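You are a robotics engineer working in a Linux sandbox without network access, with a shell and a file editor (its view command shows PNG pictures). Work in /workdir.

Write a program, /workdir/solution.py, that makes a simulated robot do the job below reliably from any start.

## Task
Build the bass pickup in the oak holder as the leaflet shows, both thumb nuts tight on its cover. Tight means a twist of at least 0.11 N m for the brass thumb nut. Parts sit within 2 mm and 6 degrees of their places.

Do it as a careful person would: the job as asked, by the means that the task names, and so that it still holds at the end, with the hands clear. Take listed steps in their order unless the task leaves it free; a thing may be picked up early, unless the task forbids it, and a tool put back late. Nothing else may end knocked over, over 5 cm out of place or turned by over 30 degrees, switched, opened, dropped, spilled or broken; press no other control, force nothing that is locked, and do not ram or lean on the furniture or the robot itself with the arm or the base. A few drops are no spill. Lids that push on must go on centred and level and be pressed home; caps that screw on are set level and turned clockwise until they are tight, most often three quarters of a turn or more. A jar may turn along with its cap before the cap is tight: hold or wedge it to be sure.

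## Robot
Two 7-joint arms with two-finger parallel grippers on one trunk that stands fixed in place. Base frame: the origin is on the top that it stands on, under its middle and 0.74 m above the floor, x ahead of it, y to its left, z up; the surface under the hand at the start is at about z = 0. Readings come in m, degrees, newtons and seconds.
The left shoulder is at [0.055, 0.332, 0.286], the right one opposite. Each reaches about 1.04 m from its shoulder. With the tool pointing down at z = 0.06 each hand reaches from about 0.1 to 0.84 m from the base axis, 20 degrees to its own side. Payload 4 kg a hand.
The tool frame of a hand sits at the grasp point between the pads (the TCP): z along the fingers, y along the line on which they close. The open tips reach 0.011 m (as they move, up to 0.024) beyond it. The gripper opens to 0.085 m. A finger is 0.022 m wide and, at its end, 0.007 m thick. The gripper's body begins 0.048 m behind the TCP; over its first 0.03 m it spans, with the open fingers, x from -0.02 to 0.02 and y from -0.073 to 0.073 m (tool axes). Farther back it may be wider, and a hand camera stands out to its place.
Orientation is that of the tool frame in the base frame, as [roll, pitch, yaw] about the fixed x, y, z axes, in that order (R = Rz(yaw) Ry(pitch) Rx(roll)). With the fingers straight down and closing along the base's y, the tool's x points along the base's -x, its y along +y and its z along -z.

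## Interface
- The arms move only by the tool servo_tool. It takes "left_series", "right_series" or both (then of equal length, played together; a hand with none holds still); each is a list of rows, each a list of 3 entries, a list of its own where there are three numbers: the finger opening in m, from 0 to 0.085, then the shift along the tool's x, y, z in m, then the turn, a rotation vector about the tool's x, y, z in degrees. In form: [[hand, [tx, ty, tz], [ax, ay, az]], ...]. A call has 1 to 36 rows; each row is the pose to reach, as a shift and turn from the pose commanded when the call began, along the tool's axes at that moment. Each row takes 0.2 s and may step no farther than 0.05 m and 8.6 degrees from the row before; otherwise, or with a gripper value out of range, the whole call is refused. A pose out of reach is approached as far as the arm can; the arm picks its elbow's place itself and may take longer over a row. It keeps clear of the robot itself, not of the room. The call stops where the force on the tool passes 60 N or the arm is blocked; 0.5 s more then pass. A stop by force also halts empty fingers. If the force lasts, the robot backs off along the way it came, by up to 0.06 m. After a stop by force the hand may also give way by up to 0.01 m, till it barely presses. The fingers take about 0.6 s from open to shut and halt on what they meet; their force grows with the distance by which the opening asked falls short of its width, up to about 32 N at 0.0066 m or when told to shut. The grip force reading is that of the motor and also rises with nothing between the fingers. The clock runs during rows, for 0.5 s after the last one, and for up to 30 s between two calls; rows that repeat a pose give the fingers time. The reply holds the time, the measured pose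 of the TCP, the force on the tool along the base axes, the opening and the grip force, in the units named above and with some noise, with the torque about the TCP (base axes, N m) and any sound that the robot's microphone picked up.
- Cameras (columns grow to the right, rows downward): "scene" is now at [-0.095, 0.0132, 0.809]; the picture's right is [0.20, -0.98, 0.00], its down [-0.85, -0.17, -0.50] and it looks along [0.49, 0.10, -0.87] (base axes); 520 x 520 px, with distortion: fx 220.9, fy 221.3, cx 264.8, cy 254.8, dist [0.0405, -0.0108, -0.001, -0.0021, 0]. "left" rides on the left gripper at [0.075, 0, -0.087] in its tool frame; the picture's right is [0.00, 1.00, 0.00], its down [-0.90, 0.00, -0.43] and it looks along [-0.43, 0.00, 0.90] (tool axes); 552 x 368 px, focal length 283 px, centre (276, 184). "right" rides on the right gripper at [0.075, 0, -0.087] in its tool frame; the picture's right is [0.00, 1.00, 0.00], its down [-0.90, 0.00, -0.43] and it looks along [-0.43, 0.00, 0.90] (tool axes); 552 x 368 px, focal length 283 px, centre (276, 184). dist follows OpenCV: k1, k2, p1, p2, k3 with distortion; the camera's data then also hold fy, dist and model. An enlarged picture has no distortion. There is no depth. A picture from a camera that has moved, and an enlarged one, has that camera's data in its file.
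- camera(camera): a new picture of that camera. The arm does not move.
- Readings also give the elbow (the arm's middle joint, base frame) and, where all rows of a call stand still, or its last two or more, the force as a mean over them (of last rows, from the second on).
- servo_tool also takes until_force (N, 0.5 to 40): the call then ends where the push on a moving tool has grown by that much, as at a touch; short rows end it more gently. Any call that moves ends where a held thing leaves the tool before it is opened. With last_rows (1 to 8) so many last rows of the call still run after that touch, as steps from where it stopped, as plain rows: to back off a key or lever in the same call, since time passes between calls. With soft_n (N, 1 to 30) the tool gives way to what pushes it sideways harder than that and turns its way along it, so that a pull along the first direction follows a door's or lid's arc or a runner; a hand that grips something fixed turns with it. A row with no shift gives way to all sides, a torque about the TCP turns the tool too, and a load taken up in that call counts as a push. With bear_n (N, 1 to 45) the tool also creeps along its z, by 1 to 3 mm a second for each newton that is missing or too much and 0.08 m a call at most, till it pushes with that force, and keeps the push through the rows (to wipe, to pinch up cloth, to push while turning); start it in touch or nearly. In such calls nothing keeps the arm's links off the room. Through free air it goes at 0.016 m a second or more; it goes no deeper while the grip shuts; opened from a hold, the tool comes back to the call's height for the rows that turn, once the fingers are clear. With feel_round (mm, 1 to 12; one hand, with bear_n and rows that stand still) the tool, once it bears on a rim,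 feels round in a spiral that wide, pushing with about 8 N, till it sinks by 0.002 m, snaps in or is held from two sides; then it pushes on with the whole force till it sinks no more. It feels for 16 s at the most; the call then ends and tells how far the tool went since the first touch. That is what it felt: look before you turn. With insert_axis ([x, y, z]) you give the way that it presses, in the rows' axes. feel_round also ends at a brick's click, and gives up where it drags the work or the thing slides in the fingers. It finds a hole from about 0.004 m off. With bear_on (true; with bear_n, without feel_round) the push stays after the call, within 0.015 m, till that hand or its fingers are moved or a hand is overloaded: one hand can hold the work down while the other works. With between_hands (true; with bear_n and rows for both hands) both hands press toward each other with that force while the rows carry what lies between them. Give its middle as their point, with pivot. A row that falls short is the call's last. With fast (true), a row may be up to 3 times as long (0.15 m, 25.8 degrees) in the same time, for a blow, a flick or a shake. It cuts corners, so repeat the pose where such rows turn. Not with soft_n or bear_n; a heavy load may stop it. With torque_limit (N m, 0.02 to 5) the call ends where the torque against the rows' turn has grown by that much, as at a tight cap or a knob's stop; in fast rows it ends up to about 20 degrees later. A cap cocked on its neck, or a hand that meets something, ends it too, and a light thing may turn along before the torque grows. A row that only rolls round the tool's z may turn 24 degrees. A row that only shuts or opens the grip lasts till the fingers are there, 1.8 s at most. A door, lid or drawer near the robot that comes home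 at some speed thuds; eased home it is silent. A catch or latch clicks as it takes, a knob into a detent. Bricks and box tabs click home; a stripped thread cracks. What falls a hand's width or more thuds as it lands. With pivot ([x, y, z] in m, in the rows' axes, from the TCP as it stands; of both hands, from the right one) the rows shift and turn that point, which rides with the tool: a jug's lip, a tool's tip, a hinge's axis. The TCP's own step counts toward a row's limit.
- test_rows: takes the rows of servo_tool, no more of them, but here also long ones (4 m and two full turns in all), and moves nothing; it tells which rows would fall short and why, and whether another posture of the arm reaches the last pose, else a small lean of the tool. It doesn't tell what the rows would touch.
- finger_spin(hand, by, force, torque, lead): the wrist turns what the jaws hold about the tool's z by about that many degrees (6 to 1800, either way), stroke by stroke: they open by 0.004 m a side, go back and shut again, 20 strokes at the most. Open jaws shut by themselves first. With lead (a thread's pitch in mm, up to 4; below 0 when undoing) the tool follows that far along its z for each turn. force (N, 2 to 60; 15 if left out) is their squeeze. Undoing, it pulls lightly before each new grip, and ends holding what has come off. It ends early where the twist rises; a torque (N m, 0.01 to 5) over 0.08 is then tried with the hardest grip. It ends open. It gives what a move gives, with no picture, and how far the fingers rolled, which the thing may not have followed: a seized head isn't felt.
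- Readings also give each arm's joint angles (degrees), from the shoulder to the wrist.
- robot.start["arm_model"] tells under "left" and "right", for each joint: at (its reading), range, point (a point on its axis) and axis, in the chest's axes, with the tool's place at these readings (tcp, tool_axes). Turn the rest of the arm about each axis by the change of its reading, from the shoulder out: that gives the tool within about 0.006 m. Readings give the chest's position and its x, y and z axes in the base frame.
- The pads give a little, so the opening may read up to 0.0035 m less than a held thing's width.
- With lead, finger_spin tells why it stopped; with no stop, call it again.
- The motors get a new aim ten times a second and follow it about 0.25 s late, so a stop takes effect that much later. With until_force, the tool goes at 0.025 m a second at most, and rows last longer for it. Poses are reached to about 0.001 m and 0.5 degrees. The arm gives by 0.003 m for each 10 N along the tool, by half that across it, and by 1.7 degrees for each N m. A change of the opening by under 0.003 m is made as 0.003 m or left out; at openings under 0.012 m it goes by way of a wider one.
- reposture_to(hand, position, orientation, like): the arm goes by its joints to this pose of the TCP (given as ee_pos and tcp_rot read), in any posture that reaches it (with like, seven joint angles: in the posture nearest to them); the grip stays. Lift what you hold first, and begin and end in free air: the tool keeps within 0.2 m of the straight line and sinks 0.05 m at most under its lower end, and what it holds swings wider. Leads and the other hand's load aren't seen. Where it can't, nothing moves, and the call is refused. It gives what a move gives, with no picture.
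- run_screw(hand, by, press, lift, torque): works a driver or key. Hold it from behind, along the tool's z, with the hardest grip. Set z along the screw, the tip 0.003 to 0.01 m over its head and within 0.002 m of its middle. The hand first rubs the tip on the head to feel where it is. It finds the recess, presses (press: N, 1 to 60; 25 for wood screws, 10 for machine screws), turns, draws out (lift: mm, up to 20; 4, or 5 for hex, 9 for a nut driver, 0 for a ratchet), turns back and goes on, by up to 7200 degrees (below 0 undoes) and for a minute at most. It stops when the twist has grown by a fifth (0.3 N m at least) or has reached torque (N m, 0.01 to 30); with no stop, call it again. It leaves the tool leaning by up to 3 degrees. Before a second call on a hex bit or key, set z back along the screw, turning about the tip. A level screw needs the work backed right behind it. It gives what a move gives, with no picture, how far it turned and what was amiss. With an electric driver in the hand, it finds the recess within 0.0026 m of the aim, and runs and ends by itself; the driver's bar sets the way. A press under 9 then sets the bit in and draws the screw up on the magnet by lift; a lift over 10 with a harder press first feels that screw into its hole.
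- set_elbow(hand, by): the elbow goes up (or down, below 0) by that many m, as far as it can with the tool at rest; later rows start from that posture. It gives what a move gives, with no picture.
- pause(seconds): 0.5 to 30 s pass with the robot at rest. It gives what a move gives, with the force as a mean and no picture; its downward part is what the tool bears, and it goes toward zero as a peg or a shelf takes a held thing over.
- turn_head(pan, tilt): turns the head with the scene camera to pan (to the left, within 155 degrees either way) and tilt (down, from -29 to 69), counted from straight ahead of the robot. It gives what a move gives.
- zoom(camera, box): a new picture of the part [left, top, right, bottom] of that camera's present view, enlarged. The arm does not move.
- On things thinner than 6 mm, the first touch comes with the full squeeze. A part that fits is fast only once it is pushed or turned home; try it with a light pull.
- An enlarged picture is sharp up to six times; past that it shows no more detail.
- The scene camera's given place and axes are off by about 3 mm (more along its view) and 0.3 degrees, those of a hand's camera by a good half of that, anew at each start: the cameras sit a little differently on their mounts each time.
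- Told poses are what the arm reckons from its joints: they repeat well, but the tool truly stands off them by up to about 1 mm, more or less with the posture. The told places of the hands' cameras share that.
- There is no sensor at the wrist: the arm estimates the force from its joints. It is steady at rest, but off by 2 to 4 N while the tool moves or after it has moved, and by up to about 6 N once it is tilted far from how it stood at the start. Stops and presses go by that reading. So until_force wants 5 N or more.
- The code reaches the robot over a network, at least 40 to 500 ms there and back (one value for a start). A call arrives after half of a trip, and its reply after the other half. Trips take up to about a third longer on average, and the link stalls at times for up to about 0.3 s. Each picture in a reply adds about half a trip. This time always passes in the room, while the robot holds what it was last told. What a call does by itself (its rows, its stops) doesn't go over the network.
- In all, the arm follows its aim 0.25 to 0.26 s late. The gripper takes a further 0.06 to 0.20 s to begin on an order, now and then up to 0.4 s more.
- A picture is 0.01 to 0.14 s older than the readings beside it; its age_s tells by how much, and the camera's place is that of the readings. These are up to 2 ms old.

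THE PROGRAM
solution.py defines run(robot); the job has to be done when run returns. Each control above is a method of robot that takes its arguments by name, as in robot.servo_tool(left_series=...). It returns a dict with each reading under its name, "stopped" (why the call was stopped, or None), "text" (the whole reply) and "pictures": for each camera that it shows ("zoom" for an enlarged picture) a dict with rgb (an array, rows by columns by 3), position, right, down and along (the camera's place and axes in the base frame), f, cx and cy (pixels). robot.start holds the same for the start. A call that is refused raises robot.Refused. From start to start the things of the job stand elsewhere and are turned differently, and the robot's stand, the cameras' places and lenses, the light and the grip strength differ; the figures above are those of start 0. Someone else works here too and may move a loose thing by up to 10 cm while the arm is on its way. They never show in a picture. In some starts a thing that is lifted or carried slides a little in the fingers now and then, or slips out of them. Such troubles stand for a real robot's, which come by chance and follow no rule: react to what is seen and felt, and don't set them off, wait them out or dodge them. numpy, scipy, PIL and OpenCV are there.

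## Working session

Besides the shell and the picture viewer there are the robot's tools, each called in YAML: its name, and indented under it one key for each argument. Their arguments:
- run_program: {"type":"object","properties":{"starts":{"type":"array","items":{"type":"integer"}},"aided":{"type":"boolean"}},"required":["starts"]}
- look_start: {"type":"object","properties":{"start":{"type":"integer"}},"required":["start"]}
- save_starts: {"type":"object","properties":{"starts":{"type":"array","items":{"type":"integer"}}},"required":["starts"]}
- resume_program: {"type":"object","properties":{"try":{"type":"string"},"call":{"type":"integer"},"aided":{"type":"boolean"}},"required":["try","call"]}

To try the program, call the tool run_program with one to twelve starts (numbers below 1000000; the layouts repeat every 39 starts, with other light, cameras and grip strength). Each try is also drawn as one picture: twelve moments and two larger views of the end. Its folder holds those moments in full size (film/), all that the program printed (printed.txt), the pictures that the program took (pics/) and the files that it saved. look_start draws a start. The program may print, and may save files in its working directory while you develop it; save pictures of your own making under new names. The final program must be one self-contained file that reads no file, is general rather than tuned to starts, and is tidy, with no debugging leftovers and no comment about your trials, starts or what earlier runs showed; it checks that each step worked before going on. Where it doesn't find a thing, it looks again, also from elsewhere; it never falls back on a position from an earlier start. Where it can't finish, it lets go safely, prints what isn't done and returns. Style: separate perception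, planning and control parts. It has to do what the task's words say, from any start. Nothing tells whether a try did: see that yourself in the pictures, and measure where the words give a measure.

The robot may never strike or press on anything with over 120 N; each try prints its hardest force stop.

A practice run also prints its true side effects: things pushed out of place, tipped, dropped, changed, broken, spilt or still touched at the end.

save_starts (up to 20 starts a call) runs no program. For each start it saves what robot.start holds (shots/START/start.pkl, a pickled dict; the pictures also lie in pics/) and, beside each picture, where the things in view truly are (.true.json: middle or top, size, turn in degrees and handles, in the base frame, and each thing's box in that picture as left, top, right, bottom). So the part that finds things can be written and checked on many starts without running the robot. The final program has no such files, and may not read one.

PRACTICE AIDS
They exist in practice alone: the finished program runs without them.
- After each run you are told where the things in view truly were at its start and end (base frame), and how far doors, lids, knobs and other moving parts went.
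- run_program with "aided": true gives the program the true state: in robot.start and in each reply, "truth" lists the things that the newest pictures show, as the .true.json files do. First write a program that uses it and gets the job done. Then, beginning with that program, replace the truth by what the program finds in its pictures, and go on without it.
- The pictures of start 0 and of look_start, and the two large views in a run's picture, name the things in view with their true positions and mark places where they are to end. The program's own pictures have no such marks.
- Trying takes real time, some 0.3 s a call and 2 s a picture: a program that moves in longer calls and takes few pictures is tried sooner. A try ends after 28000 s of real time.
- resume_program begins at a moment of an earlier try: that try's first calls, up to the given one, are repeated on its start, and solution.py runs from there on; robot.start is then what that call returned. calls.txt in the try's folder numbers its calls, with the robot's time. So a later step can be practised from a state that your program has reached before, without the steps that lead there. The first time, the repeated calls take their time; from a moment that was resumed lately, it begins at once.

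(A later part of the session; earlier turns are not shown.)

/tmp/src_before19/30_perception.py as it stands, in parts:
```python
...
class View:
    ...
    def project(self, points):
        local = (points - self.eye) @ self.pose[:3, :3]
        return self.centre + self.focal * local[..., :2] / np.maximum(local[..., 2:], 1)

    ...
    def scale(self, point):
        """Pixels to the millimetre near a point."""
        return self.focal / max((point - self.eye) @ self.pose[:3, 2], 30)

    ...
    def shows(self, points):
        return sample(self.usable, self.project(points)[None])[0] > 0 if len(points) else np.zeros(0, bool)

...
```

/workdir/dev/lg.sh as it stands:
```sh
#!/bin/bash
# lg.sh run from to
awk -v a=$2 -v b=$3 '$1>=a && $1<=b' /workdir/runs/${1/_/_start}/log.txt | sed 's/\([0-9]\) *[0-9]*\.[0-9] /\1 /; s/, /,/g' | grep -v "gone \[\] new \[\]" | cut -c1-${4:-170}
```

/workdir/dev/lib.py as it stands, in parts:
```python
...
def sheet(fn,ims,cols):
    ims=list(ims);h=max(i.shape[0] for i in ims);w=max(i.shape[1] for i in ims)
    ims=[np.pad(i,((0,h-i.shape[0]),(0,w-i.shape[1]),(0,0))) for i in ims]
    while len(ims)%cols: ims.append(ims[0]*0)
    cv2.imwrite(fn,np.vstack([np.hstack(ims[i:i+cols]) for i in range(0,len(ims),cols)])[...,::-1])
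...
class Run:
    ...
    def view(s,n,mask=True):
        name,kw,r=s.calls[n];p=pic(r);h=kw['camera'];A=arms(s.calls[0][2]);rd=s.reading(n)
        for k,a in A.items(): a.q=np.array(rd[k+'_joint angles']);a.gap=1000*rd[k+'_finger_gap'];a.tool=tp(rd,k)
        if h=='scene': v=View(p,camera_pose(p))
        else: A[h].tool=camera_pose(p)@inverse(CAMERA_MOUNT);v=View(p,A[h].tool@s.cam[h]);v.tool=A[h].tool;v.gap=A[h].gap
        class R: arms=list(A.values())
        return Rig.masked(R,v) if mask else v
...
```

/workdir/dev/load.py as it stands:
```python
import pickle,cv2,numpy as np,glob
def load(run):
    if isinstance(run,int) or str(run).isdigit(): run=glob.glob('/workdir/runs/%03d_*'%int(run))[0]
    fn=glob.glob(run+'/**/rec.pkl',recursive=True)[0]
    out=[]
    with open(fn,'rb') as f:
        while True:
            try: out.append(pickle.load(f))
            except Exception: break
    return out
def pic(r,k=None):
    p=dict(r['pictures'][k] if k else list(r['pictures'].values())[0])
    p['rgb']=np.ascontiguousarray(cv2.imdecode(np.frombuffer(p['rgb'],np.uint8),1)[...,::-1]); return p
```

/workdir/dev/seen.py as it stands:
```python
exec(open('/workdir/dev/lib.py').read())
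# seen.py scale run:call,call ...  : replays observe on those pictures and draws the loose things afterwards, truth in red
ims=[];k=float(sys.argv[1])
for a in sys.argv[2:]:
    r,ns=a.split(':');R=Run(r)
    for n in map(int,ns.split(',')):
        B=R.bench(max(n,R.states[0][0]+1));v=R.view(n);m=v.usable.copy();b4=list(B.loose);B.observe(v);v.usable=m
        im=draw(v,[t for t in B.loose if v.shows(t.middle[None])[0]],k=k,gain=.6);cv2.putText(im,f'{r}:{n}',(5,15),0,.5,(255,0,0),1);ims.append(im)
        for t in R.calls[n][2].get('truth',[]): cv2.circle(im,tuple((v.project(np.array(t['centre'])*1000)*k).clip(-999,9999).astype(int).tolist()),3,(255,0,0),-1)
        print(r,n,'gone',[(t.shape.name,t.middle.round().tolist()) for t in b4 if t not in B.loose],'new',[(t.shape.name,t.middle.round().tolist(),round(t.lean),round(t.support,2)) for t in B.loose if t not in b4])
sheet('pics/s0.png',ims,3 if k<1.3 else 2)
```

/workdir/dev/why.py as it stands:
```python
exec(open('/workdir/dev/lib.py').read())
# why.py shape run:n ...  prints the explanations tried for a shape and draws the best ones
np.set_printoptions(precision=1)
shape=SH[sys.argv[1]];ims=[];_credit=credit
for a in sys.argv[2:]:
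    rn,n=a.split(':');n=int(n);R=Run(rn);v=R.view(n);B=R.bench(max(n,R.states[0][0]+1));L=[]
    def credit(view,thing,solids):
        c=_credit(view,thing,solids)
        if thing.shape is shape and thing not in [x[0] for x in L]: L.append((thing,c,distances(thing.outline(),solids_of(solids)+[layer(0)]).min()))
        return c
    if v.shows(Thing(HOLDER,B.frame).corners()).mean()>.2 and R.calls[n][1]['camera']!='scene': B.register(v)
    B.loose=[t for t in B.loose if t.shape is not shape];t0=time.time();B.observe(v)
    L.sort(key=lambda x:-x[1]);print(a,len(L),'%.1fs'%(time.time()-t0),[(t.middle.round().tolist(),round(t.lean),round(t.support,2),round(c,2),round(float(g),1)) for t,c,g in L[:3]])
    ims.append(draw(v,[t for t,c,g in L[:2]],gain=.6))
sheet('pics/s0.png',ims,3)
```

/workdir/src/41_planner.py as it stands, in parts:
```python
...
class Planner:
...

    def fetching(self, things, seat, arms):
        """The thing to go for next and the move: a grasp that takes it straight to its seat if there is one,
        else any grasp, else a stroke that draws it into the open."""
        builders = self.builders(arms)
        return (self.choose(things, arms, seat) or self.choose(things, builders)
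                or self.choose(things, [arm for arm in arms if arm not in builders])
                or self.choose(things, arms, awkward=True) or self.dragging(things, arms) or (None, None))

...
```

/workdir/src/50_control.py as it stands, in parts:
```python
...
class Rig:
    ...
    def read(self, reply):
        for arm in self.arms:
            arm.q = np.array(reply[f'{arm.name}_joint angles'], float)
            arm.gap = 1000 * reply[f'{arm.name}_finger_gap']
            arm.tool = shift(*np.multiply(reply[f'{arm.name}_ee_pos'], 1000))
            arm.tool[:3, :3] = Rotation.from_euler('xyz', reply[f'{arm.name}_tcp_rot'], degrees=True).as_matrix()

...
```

```bash
cd /workdir; for r in 12 20 19 27 2; do echo "--- $r"; dev/lg.sh 021_$r 0 2000 220 | grep -vE "register|held|remeasure" | grep -B2 "did not get hold" | grep -E "fetching|lower" | awk '{ if ($2=="lower") print "   ", $1, $2, $3; else printf "%s", substr($0,1,150)}' | sed 's/fetching //; s/Move//' | head -9; done
```

```text
--- 12
 124 [pole@[345.4,261.5,39.1] h-3 up0.92 s0.34,(left [345.4,261.5,62.8] tilt0 yaw-63 gap25 c1.4)]    126 lower 11.5
 370 [pole@[450.1,342.7,11.2] h174 up0.00 s0.81,(left [450.1,342.7,31.4] tilt0 yaw174 gap25 c15.3)]    372 lower 0.2
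 377 [pole@[449.5,336.7,11.2] h174 up0.00 s0.80,(left [449.5,336.7,31.4] tilt0 yaw174 gap25 c15.3)]    379 lower -0.7
 384 [pole@[450.8,341.1,11.2] h174 up0.00 s0.37,(left [450.8,341.1,33.9] tilt0 yaw174 gap25 c5.7)]    386 lower -0.3
--- 20
 383 [pole@[147.5,235.8,4.7] h45 up0.00 s0.88,(left [162.9,251.3,24.3] tilt52 yaw-135 gap25 c4.2)]    385 lower 0.3
--- 19
 295 [pole@[170.9,148.9,14.1] h3 up0.00 s0.66,(right [155.2,148.0,36.0] tilt-38 yaw-177 gap25 c1.6)]    297 lower 0.0
 303 [pole@[170.9,148.1,14.1] h3 up0.00 s0.63,(right [155.2,147.3,36.0] tilt-38 yaw-177 gap25 c4.5)]    305 lower -0.1
 317 [pole@[171.5,149.0,14.1] h3 up0.00 s0.68,(right [155.8,148.1,36.0] tilt-38 yaw-177 gap25 c3.4)]    319 lower -0.3
 365 [pole@[172.2,148.7,14.1] h3 up0.00 s0.67,(right [156.6,147.9,36.0] tilt-38 yaw-177 gap25 c3.7)]    367 lower 0.2
 375 [pole@[171.4,148.7,14.1] h3 up0.00 s0.68,(right [155.7,147.9,36.0] tilt-38 yaw-177 gap25 c6.2)]    377 lower -0.1
 399 [pole@[172.1,149.7,14.1] h-0 up0.00 s0.68,(right [156.4,149.7,36.0] tilt-38 yaw-180 gap25 c8.5)]    401 lower -0.2
 415 [pole@[170.9,149.0,14.1] h3 up0.00 s0.64,(right [155.2,148.1,36.0] tilt-38 yaw-177 gap25 c4.7)]    417 lower 0.3
 448 [pole@[181.5,148.1,14.1] h0 up0.00 s0.80,(right [159.7,148.1,33.7] tilt52 yaw0 gap25 c6.2)]    450 lower 0.3
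 480 [pole@[172.2,149.1,14.1] h3 up0.00 s0.68,(right [156.5,148.2,36.0] tilt-38 yaw-177 gap25 c4.1)]    482 lower -0.1
--- 27
  88 [magnet@[126.6,685.6,24.5] h105 up0.93 s0.62,(left [126.6,685.6,48.6] tilt0 yaw105 gap31 c0.0)]    90 lower -0.1
  96 [magnet@[127.2,681.8,24.5] h104 up0.93 s0.55,(left [127.2,681.8,48.5] tilt0 yaw105 gap31 c0.1)]    98 lower 0.1
 111 [magnet@[131.4,668.9,25.1] h104 up0.85 s0.42,(left [131.4,668.9,49.2] tilt0 yaw-74 gap31 c1.3)]    113 lower -0.2
 121 [magnet@[130.6,671.7,26.6] h104 up0.96 s0.42,(left [126.9,686.6,54.8] tilt0 yaw-75 gap31 c3.1)]    123 lower -0.0
 129 [magnet@[130.7,670.5,25.6] h104 up0.96 s0.41,(left [130.7,670.5,49.6] tilt0 yaw-75 gap31 c2.6)]    131 lower -0.0
 137 [magnet@[130.4,672.0,25.2] h104 up0.95 s0.45,(left [126.6,686.7,54.3] tilt0 yaw-75 gap31 c2.7)]    139 lower 0.0
 145 [magnet@[130.3,671.8,22.1] h105 up0.95 s0.49,(left [126.4,686.5,51.2] tilt0 yaw-75 gap31 c3.8)]    147 lower -0.5
 153 [magnet@[130.0,671.3,19.6] h105 up0.96 s0.48,(left [130.0,671.3,43.7] tilt0 yaw-75 gap31 c1.2)]    155 lower -1.0
 163 [magnet@[129.8,672.7,15.3] h105 up0.97 s0.54,(left [125.9,687.7,43.4] tilt0 yaw-75 gap31 c3.8)]    165 lower -0.3
--- 2
  80 [coil@[426.3,51.4,7.5] h156 up1.00 s0.64,(right [426.3,51.4,31.9] tilt0 yaw-24 gap39 c0.6)]    82 lower 0.1
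 292 [pole@[450.0,141.6,4.7] h72 up0.00 s0.87,(right [443.3,120.9,24.3] tilt52 yaw72 gap25 c1.8)]    294 lower 0.0
 316 [pole@[397.8,313.2,4.7] h18 up0.00 s0.60,(right [382.8,308.4,26.6] tilt-38 yaw-162 gap25 c1.6)]    318 lower 0.2
 336 [pole@[445.4,310.3,4.7] h66 up0.00 s0.80,(left [439.0,295.9,26.6] tilt-38 yaw-114 gap25 c1.5)]    338 lower 0.1
```

```bash
cd /workdir; export OMP_NUM_THREADS=1 OPENBLAS_NUM_THREADS=1; dev/lg.sh 021_18 0 88 420 | grep -E "observe.*-8[0-9]\.[0-9],-[56]" | cut -c1-330; python3 dev/seen.py 1 021_18:82 021_17:346 021_27:88 021_27:96 021_2:640 021_7:323 | cut -c1-200; dev/lg.sh 021_7 305 332 200 | grep -vE "register|held|remeasure"
```

```text
  14 observe gone [] new ['base plate@[194.9,-54.8,18.8] h60 up1.00 s0.61','magnet@[-77.3,-37.3,3.3] h15 up1.00 s0.77','magnet@[-94.6,-0.0,3.3] h4 up1.00 s0.50','magnet@[-81.5,-60.4,48.3] h32 up0.86 s0.85','magnet@[-90.9,-33.4,9.2] h15 up0.06 s0.67','thumb nut@[163.6,151.0,6.0] h-0 up1.00 s0.74','pole@[-93.9,20.8,4.7] h36 up0.00
021_18 82 gone [('pole', [-96.0, 21.0, 5.0])] new [('pole', [-80.0, 215.0, 5.0], 90, np.float32(0.68)), ('pole', [216.0, 68.0, 5.0], 90, np.float32(0.48))]
021_17 346 gone [] new []
021_27 88 gone [] new []
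021_27 96 gone [] new []
 305 lower 0.4 err [-0.   0.1] z 67.1
 305 insert near pole 4 True
 306 attempt == near pole 4 open
 309 inspect True [-0.1,-0.6,1.2,0.6,-0.2,0.0] s0.46
 309 attempt == near pole 4 done
 309 fetching [pole@[56.1,412.4,9.5] h0 up1.00 s0.62,Move(left [67.6,423.9,27.0] tilt-42 yaw45 gap25 c15.0)]
 323 !! SETBACK near pole 5 the left arm has no way to its next place
 323 fetching [pole@[56.1,412.4,9.5] h0 up1.00 s0.62,Move(left [67.6,423.9,27.0] tilt-42 yaw45 gap25 c13.6)]
 327 !! SETBACK near pole 5 the left arm has no way to its next place
 327 fetching [pole@[56.1,412.4,9.5] h0 up1.00 s0.62,Move(left [67.6,423.9,27.0] tilt-42 yaw45 gap25 c13.6)]
 331 !! SETBACK near pole 5 the left arm has no way to its next place
 331 fetching [pole@[56.1,412.4,9.5] h0 up1.00 s0.62,Move(left [67.6,423.9,27.0] tilt-42 yaw45 gap25 c13.6)]Traceback (most recent call last):
  File "/workdir/dev/seen.py", line 7, in <module>
    B=R.bench(max(n,R.states[0][0]+1));v=R.view(n);m=v.usable.copy();b4=list(B.loose);B.observe(v);v.usable=m
                                         ~~~~~~^^^
  File "<string>", line 38, in view
  File "/workdir/dev/load.py", line 12, in pic
    p=dict(r['pictures'][k] if k else list(r['pictures'].values())[0])
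                                      ~~~~~~~~~~~~~~~~~~~~~~~~~~~~^^^
IndexError: list index out of range
```

```bash
cd /workdir; export OMP_NUM_THREADS=1 OPENBLAS_NUM_THREADS=1; dev/lg.sh 021_2 560 832 170 | grep -vE "register|held|remeasure|spin|observe gone \[\] new \[\]" | head -40; python3 - <<'E'
exec(open('/workdir/dev/lib.py').read())
R=Run('021_7')
for n in range(310,328):
    c,kw,r=R.calls[n]
    print(n,c,r.get('stopped'),np.round(kw.get('like',[])),np.round(r['left_joint angles']),r['left_ee_pos'])
print([(n,kw['why'][:150]) for n,nm,kw,r,t in R.L if nm=='note:refused'][:3])
E
```

```text
 563 !! SETBACK left thumb nut the left thumb nut did not get tight
 566 inspect False [-0.3,0.0,-5.1,-0.0,-0.1,0.0] s0.00
 568 inspect False [0.2,0.1,-0.6,-0.0,0.0,-0.0] s0.00
 570 look_at [[334.5,142.3,47.0],210] -> view
 570 attempt == left thumb nut open
 572 look_at [[453.5,198.0,8.0]] -> view
 574 look_at [[514.5,-81.8,8.0]] -> view
 576 look_at [[54.2,-3.4,8.0]] -> view
 578 look_at [[514.0,58.2,8.0]] -> view
 580 look_at [[574.7,-141.5,8.0]] -> view
 582 look_at [[153.6,177.0,8.0]] -> view
 584 look_at [[294.3,-22.5,8.0]] -> view
 584 !! SETBACK left thumb nut no thumb nut is to be found
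 585 inspect False [0.0,-0.0,2.8,-0.0,0.0,-0.0] s0.00
 587 inspect False [0.3,0.1,-0.4,-0.0,0.1,-0.0] s0.00
 589 look_at [[334.5,142.1,47.3],210] -> view
 589 attempt == left thumb nut open
 591 look_at [[453.5,198.0,8.0]] -> view
 593 look_at [[252.9,357.3,8.0]] -> view
 595 look_at [[494.0,58.2,8.0]] -> view
 597 look_at [[173.6,177.1,8.0]] -> view
 602 look_at [[553.1,298.4,8.0]] -> view
 604 look_at [[54.2,-3.4,8.0]] -> view
 606 look_at [[274.3,-42.6,8.0]] -> view
 606 !! SETBACK left thumb nut no thumb nut is to be found
 607 inspect False [0.0,0.0,-2.0,-0.0,0.0,0.0] s0.00
 609 inspect False [0.1,-0.0,-0.4,0.0,0.0,0.0] s0.00
 611 look_at [[335.1,142.1,47.6],210] -> view
 611 attempt == left thumb nut open
 613 look_at [[453.7,138.0,8.0]] -> view
 615 look_at [[173.7,137.1,8.0]] -> view
 618 look_at [[454.5,-82.0,8.0]] -> view
 620 look_at [[333.0,337.6,8.0]] -> view
 622 look_at [[513.4,238.2,8.0]] -> view
 625 look_at [[115.0,-243.2,8.0]] -> view
 628 look_at [[93.0,336.8,8.0]] -> view
 628 !! SETBACK left thumb nut no thumb nut is to be found
 629 inspect False [0.0,-0.0,0.0,0.0,0.0,-0.0] s0.00
 631 inspect False [0.2,0.1,-0.5,-0.0,0.1,-0.0] s0.00
 633 look_at [[335.4,141.1,46.6],210] -> view
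310 reposture_to None [  1.  25.  27. 135.   4.  48. -42.] [  0.  24.  26. 135.   4.  48. -42.] [0.182, 0.4359, 0.1106]
311 servo_tool None [] [ -8.  26.  25. 135.   3.  49. -32.] [0.1576, 0.4398, 0.1072]
312 servo_tool None [] [-15.  28.  24. 136.   3.  50. -22.] [0.1349, 0.4406, 0.105]
313 servo_tool None [] [-22.  30.  22. 136.   2.  50. -12.] [0.1146, 0.4382, 0.1031]
314 servo_tool None [] [-30.  31.  21. 136.   2.  51.  -2.] [0.0967, 0.4343, 0.1017]
315 servo_tool None [] [-37.  32.  20. 137.   2.  51.   7.] [0.0814, 0.4294, 0.1002]
316 servo_tool None [] [-43.  33.  18. 137.   2.  51.  15.] [0.0698, 0.4241, 0.0992]
317 servo_tool None [] [-43.  33.  18. 137.   2.  51.  15.] [0.0703, 0.4239, 0.1014]
318 servo_tool None [] [-43.  33.  18. 137.   2.  51.  15.] [0.0703, 0.4239, 0.1013]
319 servo_tool None [] [-43.  33.  18. 137.   2.  51.  15.] [0.0703, 0.4239, 0.1013]
320 reposture_to None [-43.  33.  18. 137.   3.  51.  15.] [-43.  33.  18. 137.   3.  52.  15.] [0.0703, 0.4237, 0.1021]
321 servo_tool None [] [-43.  33.  18. 137.   3.  52.  15.] [0.0703, 0.4236, 0.102]
322 servo_tool None [] [-43.  33.  18. 137.   3.  52.  15.] [0.0703, 0.4236, 0.1021]
323 servo_tool None [] [-43.  33.  18. 137.   3.  52.  15.] [0.0703, 0.4236, 0.1021]
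324 servo_tool None [] [-43.  33.  18. 137.   3.  52.  15.] [0.0703, 0.4236, 0.1021]
325 servo_tool None [] [-43.  33.  18. 137.   3.  52.  15.] [0.0703, 0.4236, 0.1021]
326 servo_tool None [] [-43.  33.  18. 137.   3.  52.  15.] [0.0703, 0.4236, 0.1021]
327 servo_tool None [] [-43.  33.  18. 137.   3.  52.  15.] [0.0703, 0.4236, 0.1021]
[(310, 'it found no way there; nothing moved'), (316, 'it found no way there; nothing moved'), (317, 'it found no way there; nothing moved')]
```

```bash
cd /workdir; export OMP_NUM_THREADS=1 OPENBLAS_NUM_THREADS=1; dev/lg.sh 021_2 535 564 170; python3 - <<'E'
exec(open('/workdir/dev/lib.py').read())
R=Run('021_2')
for n in range(543,572):
    c,kw,r=R.calls[n]
    h='left' if 'left_series' in kw or kw.get('hand')=='left' else 'right'
    tr=[(t['centre'],t['tilt']) for t in r.get('truth',[]) if 'nut' in t['name']]
    if c=='zoom': print(n,c,tr)
    else: print(n,c[:6],r.get('stopped'),r[h+'_finger_gap'],r[h+'_ee_pos'],r[h+'_force'],r.get('sound',''))
o=[n for n in range(564,832) if R.calls[n][0]=='zoom' and R.view(n).shows(np.array([[312,279,7.]]))[0]]
print(o,[t for t in R.calls[o[0]][2]['truth'] if 'nut' in t['name']])
E
```

```text
 535 spin  [334.9 141.5  74.8] [ 62.  46.   4.  83.  -4.  52. -57.]
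 537 spin  [334.5 141.8  75.1] [ 62.  46.   4.  83.  -4.  52. -57.]
 539 spin  [334.6 142.1  74.9] [ 62.  45.   4.  84.  -4.  51. -57.]
 541 spin  [334.4 142.2  74.8] [ 62.  46.   4.  83.  -4.  52. -57.]
 543 spin  [334.6 142.7  75. ] [ 62.  46.   4.  83.  -4.  52. -57.]
 545 spin  [335.  141.4  75.5] [ 62.  45.   4.  83.  -4.  52. -57.]
 547 spin  [333.5 140.9  74.4] [ 62.  45.   4.  84.  -4.  51. -57.]
 549 spin  [335.5 142.2  75.1] [ 62.  46.   4.  83.  -4.  52. -57.]
 551 spin  [334.9 142.1  75.3] [ 62.  46.   4.  83.  -4.  52. -56.]
 553 spin  [334.3 142.   74.5] [ 62.  46.   4.  83.  -4.  52. -57.]
 555 spin  [334.7 141.8  75.1] [ 62.  45.   4.  83.  -4.  51. -56.]
 557 spin  [335.2 142.1  75.1] [ 62.  46.   4.  83.  -4.  52. -56.]
 559 spin  [334.7 142.1  74.9] [ 62.  46.   4.  83.  -4.  51. -57.]
 561 spin  [334.5 142.2  75. ] [ 62.  45.   4.  83.  -4.  51. -56.]
 563 spin  [334.5 141.9  75. ] [ 62.  46.   4.  83.  -4.  52. -57.]
 563 !! SETBACK left thumb nut the left thumb nut did not get tight
543 finger None 0.0129 [0.3346, 0.1427, 0.075] [0.4, -1.3, 0.1] 
544 servo_ None 0.0258 [0.3344, 0.1424, 0.0757] [-0.5, -0.2, 0.3] 
545 finger None 0.0129 [0.335, 0.1414, 0.0755] [-0.8, 0.0, -0.1] 
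546 servo_ None 0.0258 [0.334, 0.1424, 0.0744] [0.2, -0.6, 0.2] 
547 finger None 0.0129 [0.3335, 0.1409, 0.0744] [0.2, -1.6, -0.3] 
548 servo_ None 0.0258 [0.3343, 0.1422, 0.0751] [-1.6, -0.5, 0.7] 
549 finger None 0.0129 [0.3355, 0.1422, 0.0751] [-1.1, -0.2, 0.3] 
550 servo_ None 0.0258 [0.334, 0.1423, 0.0756] [0.2, -0.7, 0.4] 
551 finger None 0.0129 [0.3349, 0.1421, 0.0753] [0.0, -0.4, 1.2] 
552 servo_ None 0.0258 [0.3339, 0.1418, 0.0743] [-0.6, 1.0, 0.4] 
553 finger None 0.0129 [0.3343, 0.142, 0.0745] [-0.1, -1.0, 0.4] 
554 servo_ None 0.0258 [0.3344, 0.1422, 0.0748] [-0.7, 0.0, 0.8] 
555 finger None 0.0129 [0.3347, 0.1418, 0.0751] [1.2, -0.9, 1.2] 
556 servo_ None 0.0258 [0.3348, 0.1421, 0.0751] [-0.2, -1.0, 1.2] 
557 finger None 0.0129 [0.3352, 0.1421, 0.0751] [0.2, 0.7, -1.2] 
558 servo_ None 0.0258 [0.334, 0.1421, 0.0746] [1.3, -0.4, 0.2] 
559 finger None 0.0129 [0.3347, 0.1421, 0.0749] [-0.4, 0.5, 1.6] 
560 servo_ None 0.0258 [0.334, 0.1421, 0.0752] [-0.2, -1.6, 0.8] 
561 finger None 0.0129 [0.3345, 0.1422, 0.075] [-0.3, -0.6, -0.3] 
562 servo_ None 0.0258 [0.3349, 0.1414, 0.0748] [0.4, -0.9, 1.0] 
563 finger None 0.0129 [0.3345, 0.1419, 0.075] [-0.8, -0.6, 0.4] 
564 servo_ None 0.0258 [0.3347, 0.1419, 0.0966] [-0.5, 0.4, -0.1] 
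565 servo_ None 0.0853 [0.3347, 0.1419, 0.0964] [-0.5, 0.3, -0.1] 
566 zoom []
567 repost None 0.0853 [0.3344, 0.1422, 0.1485] [-0.2, 0.2, -0.6] 
568 zoom []
569 repost None 0.0853 [0.3194, 0.1335, 0.1596] [0.2, 0.1, 0.6] 
570 zoom []
571 repost None 0.0853 [0.4484, 0.1943, 0.1593] [0.5, -1.1, 0.3] 
[570, 572, 585, 589, 591, 593, 597, 611, 620, 622, 633, 639, 652, 656, 658, 671, 679, 688, 694, 707, 713, 726, 732, 747, 751, 753, 755, 760, 762, 764, 779, 781, 789, 794, 796, 798, 811, 821] []
```

```bash
cd /workdir; export OMP_NUM_THREADS=1 OPENBLAS_NUM_THREADS=1; dev/lg.sh 021_2 468 494 170 | grep -v register; python3 - <<'E'
exec(open('/workdir/dev/lib.py').read())
R=Run('021_2')
for n in range(478,494):
    c,kw,r=R.calls[n]
    h='left' if 'left_series' in kw or kw.get('hand')=='left' else 'right'
    tr=[(t['centre'],t['tilt']) for t in r.get('truth',[]) if 'nut' in t['name']]
    if c=='zoom': print(n,c,tr)
    else: print(n,c[:6],r.get('stopped'),r[h+'_finger_gap'],r[h+'_ee_pos'],r[h+'_force'],[k for k in r if 'soun' in k or 'hear' in k])
E
```

```text
 469 lower -0.7 err [-0.1  0.1] z 86.9
 470 held [-0.2,-0.0,-0.2,-0.0,0.3,0.0] s0.60
 470 remeasure base plate off=[0.0,-0.2,-0.0,-0.0,0.0,-0.2]
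 472 lower 7.9 err [ 0. -0.] z 81.9
 473 lower 7.5 err [ 0.2 -0.4] z 81.5
 475 lower 0.4 err [-0.2 -0.2] z 88.4
 476 held [-0.4,0.0,-0.3,0.0,0.5,-0.0] s0.62
 476 remeasure base plate off=[0.0,-0.3,-0.0,-0.0,0.0,-0.2]
 478 lower 7.6 err [-0.5  0.5] z 81.9
 479 lower 7.6 err [-0.1 -0.2] z 81.9
 481 lower -0.2 err [ 0.3 -0.2] z 88.1
 482 held [-1.1,-0.1,-0.8,-0.0,2.1,0.0] s0.61
 482 remeasure base plate off=[0.0,-0.3,-0.0,-0.0,0.0,-0.1]
 484 lower 6.8 err [-0.1 -0.6] z 82.2
 484 insert left thumb nut True
 487 screwing Move(right [334.3,142.2,75.1] tilt0 yaw70 gap26 c12.1)[ 52.  45. -14.  82.  12.  55.   1.]
 491 lower -0.7 err [-0.1 -0.3] z 74.5
 493 spin  [334.9 142.   75.6] [ 62.  46.   5.  83.  -4.  52. -56.]
478 servo_ stopped in row 11 (right hand): the force on the tool changed by as much as was asked; the commanded pose now lies on the row's line, as far along as the tool got 0.0153 [0.3341, 0.1429, 0.0819] [0.0, -0.9, 1.8] []
479 servo_ stopped in row 4 (right hand): the force on the tool changed by as much as was asked; the commanded pose now lies on the row's line, as far along as the tool got 0.0153 [0.3342, 0.143, 0.0819] [-0.3, -0.6, 2.3] []
480 servo_ None 0.0153 [0.3346, 0.1431, 0.0881] [-0.3, -0.6, -0.3] []
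481 servo_ None 0.0153 [0.3346, 0.143, 0.0881] [0.0, -0.6, -0.3] []
482 zoom []
483 servo_ None 0.0153 [0.3342, 0.1437, 0.0886] [-0.2, -0.1, 0.8] []
484 servo_ stopped in row 11 (right hand): the force on the tool changed by as much as was asked; the commanded pose now lies on the row's line, as far along as the tool got 0.0153 [0.334, 0.1437, 0.0822] [-0.8, -1.1, 1.5] []
485 servo_ None 0.019 [0.334, 0.1437, 0.0821] [-0.6, -0.7, 0.7] []
486 servo_ None 0.019 [0.3347, 0.144, 0.0966] [0.6, 0.1, 0.0] []
487 servo_ None 0.0847 [0.3346, 0.1441, 0.0962] [0.6, 0.1, 0.0] []
488 repost None 0.0847 [0.334, 0.1424, 0.096] [-0.2, 0.4, 0.4] []
489 zoom []
490 servo_ None 0.0255 [0.334, 0.1422, 0.0955] [-0.2, 0.3, 0.4] []
491 servo_ None 0.0255 [0.3344, 0.142, 0.0745] [-0.4, 0.5, 0.4] []
492 servo_ None 0.0255 [0.3342, 0.1418, 0.0749] [-0.5, -0.4, 0.3] []
493 finger None 0.0129 [0.3349, 0.142, 0.0756] [-0.2, -0.4, 0.2] []
```

```bash
cd /workdir; export OMP_NUM_THREADS=1 OPENBLAS_NUM_THREADS=1; python3 dev/stats.py 018 019 020 021 | cut -c1-330; grep -h -B1 "insert.*nut" runs/02*_start*/log.txt runs/018*/log.txt runs/019*/log.txt | grep lower | awk '{printf "%s ", $4}'; echo; python3 dev/why.py "thumb nut" 021_2:570 021_2:572 021_2:593 021_2:620 021_2:622 021_2:656 | cut -c1-250
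```

```text
base plate 32 end [0.1 1.3 5.9] retries [('12:73', 16, 'F'), ('12:135', 16, 'F'), ('12:196', 16, 'F'), ('12:257', 16, 'F'), ('12:377', 16, 'F'), ('12:445', 16, 'F'), ('12:506', 16, 'F'), ('12:643', 16, 'F'), ('12:704', 16, 'F'), ('29:47', 4, 'T'), ('12:42', 4, 'T'), ('20:55', 4, 'T')]
     held mean [-0.02 -0.    0.1  -0.    0.08 -0.01] sd [0.5  0.04 0.39 0.09 0.39 0.07] s [0.43 0.49 0.57]
magnet     52 end [-0.4  0.4 15.7] retries [('17:117', 24, 'F'), ('17:171', 19, 'F'), ('17:236', 22, 'F'), ('17:307', 24, 'F'), ('17:379', 24, 'F'), ('17:451', 24, 'F'), ('17:506', 16, 'F'), ('20:107', 3, 'T'), ('32:90', 6, 'T'), ('20:95', 3, 'T')]
     held mean [-0.11  0.01  0.06  0.    0.26  0.02] sd [0.34 0.05 0.24 0.   0.48 0.1 ] s [0.71 0.85 0.95]
coil       42 end [-0.6  0.5  2.2] retries [('24:128', 8, 'T'), ('32:116', 4, 'T'), ('27:246', 5, 'F')]
     held mean [-0.02 -0.01  0.15 -0.06 -0.12 -0.01] sd [0.41 0.08 0.4  0.27 0.99 0.11] s [0.43 0.55 0.6 ]
pole       185 end [-0.4  0.3 13.1] retries [('2:343', 4, 'T'), ('6:181', 4, 'T'), ('6:203', 4, 'T'), ('6:330', 4, 'T'), ('0:204', 4, 'T'), ('12:225', 4, 'T'), ('19:264', 4, 'T'), ('2:213', 3, 'T'), ('27:452', 4, 'T'), ('27:535', 12, 'T'), ('29:269', 16, 'F'), ('4:156', 4, 'T')]
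     held mean [ 0.04  0.01  0.14  0.01 -0.42  0.  ] sd [0.41 0.07 0.18 0.06 0.64 0.  ] s [0.42 0.57 0.79]
cover      13 end [-0.2  0.3  0.7] retries [('10:453', 8, 'T'), ('32:454', 4, 'T'), ('6:362', 8, 'T'), ('1:320', 8, 'T'), ('2:393', 3, 'T'), ('27:553', 3, 'T'), ('4:359', 8, 'T')]
     held mean [-0.06  0.   -0.23 -0.    0.08 -0.02] sd [0.27 0.05 1.08 0.08 0.16 0.06] s [0.58 0.59 0.63]
thumb nut  26 end [2.5 3.6 6.8] retries [('24:359', 4, 'T'), ('6:413', 4, 'T'), ('0:447', 10, 'T'), ('1:339', 3, 'T'), ('19:580', 5, 'T'), ('2:484', 8, 'T')]
     held mean [-0.11  0.   -0.05 -0.   -0.47  0.  ] sd [0.49 0.03 0.15 0.01 0.57 0.  ] s [0.6  0.61 0.69]
register [0.   0.32 0.44 0.64] low 21 1313
inspect 409 [([-0.0, -0.0, 1.9, 0.0, -0.0, -0.0], 0.06, '10:516'), ([0.0, -0.0, 2.1, 0.0, 0.0, 0.0], 0.11, '10:518'), ([0.7, -0.5, 0.2, 0.1, -0.1, -0.1], 0.07, '12:81'), ([0.4, -0.1, 0.4, -0.1, -0.2, -0.1], 0.07, '12:83'), ([0.7, -0.2, 0.3, -0.0, -0.2, -0.1], 0.08, '12:143'), ([0.0, -0.2, 0.8, 0.4, -0.5, 0.3], 0.08, '12:145'), (
3.7 2.5 3.1 3.7 3.8 5.4 3.0 6.8 4.1 3.3 3.4 3.9 3.1 3.5 4.1 4.7 3.3 3.7 3.8 3.1 3.7 2.9 3.7 2.8 3.5 3.4 
021_2:570 2 0.2s [([311.0, 281.0, 8.0], 90, np.float64(0.35), np.float64(0.29), 0.1), ([310.0, 282.0, 6.0], 0, np.float64(0.28), np.float64(0.28), -0.0)]
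021_2:572 2 0.3s [([312.0, 283.0, 6.0], 0, np.float64(0.28), np.float64(0.28), -0.0), ([315.0, 281.0, 8.0], 90, np.float64(0.29), np.float64(0.23), 0.1)]
021_2:593 2 0.1s [([310.0, 275.0, 6.0], 0, np.float64(0.22), np.float64(0.22), 0.0), ([316.0, 278.0, 8.0], 90, np.float64(0.28), 0.0, 0.1)]
021_2:620 2 0.2s [([315.0, 279.0, 6.0], 0, np.float64(0.09), 0.0, -0.0), ([305.0, 276.0, 8.0], 90, np.float64(0.19), 0.0, 0.1)]
021_2:622 2 0.2s [([309.0, 279.0, 8.0], 90, np.float64(0.38), np.float64(0.32), 0.1), ([312.0, 279.0, 6.0], 0, np.float64(0.21), 0.0, 0.0)]
021_2:656 2 0.2s [([311.0, 281.0, 6.0], 0, np.float64(0.3), 0.0, -0.0), ([310.0, 279.0, 8.0], 90, np.float64(0.46), 0.0, 0.1)]
```

View /workdir/pics/s0.png

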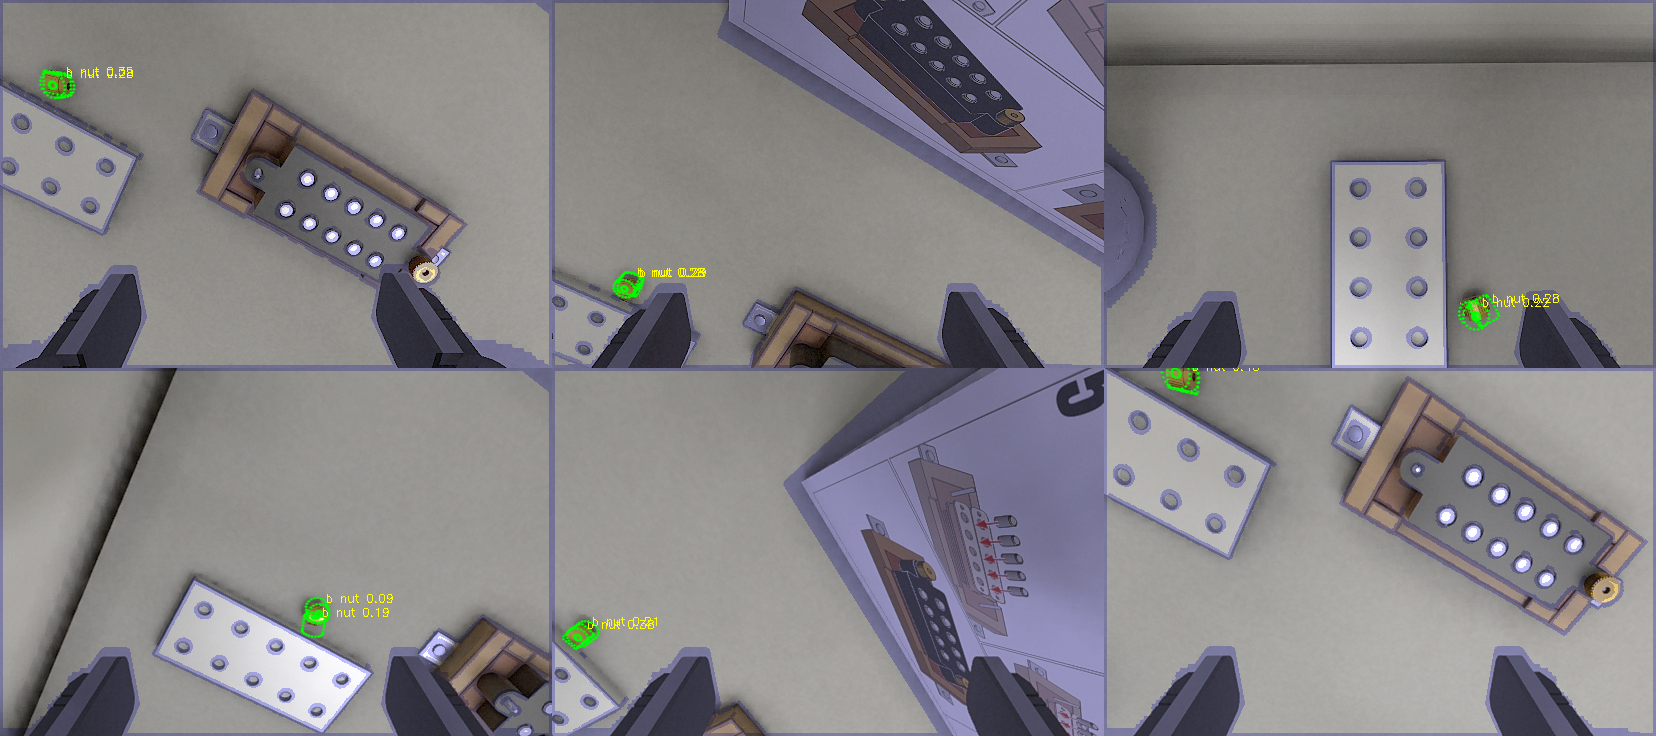

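```bash
cd /workdir; export OMP_NUM_THREADS=1 OPENBLAS_NUM_THREADS=1; python3 - <<'E'
exec(open('/workdir/dev/lib.py').read())
R=Run('021_2');ims=[];c=np.array([312,279,7.])
for n in [570,572,585,591,593,597,620,622,652,656,658,671,679,688,747,760,762,764]:
    v=R.view(n,False);u=v.project(c);k=5.5/v.scale(c)
    im=cv2.warpAffine(v.rgb,np.array([[k,0,90-k*u[0]],[0,k,90-k*u[1]]]),(180,180),flags=cv2.INTER_CUBIC);cv2.putText(im,'%d %.1f'%(n,v.scale(c)),(2,10),0,.38,(255,0,0),1);ims.append(im)
sheet('pics/s0.png',ims,9)
E
```

```text
(no output)
```

View /workdir/pics/s0.png

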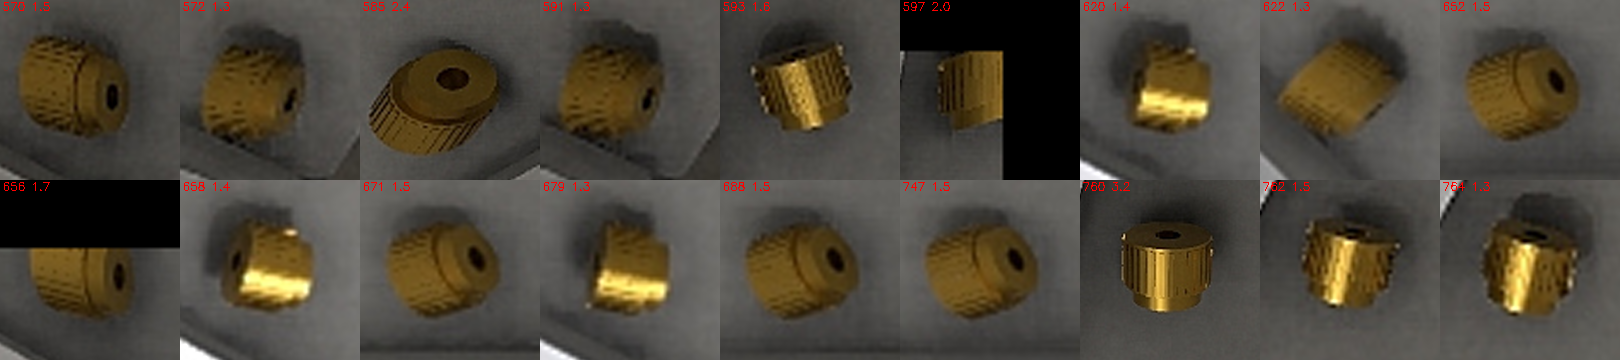

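```bash
cd /workdir; export OMP_NUM_THREADS=1 OPENBLAS_NUM_THREADS=1; python3 dev/slips.py 021 2>&1 | tail -8 | cut -c1-200; grep -c "slipped" runs/021_start*/log.txt | tr '\n' ' '; python3 dev/seen.py 1 021_18:14,82 021_27:88,96 021_12:370 021_19:295 | cut -c1-200
```

```text
021_17 69 repos bar magnet z0 99 z1 99 [([427, 47, 3], 180)]
021_27 310 servo steel pole z0 34 z1 72 []
runs/021_start0/log.txt:0 runs/021_start1/log.txt:0 runs/021_start12/log.txt:0 runs/021_start17/log.txt:1 runs/021_start18/log.txt:0 runs/021_start19/log.txt:0 runs/021_start2/log.txt:0 runs/021_start20/log.txt:0 runs/021_start27/log.txt:1 runs/021_start29/log.txt:0 runs/021_start4/log.txt:0 runs/021_start7/log.txt:0 021_18 14 gone [] new [('magnet', [-85.0, -68.0, 3.0], 0, np.float64(0.43))]
021_18 82 gone [('pole', [-96.0, 21.0, 5.0])] new [('pole', [-80.0, 215.0, 5.0], 90, np.float32(0.68)), ('pole', [216.0, 68.0, 5.0], 90, np.float32(0.48))]
021_27 88 gone [] new []
021_27 96 gone [] new []
021_12 370 gone [] new []
021_19 295 gone [] new []
```

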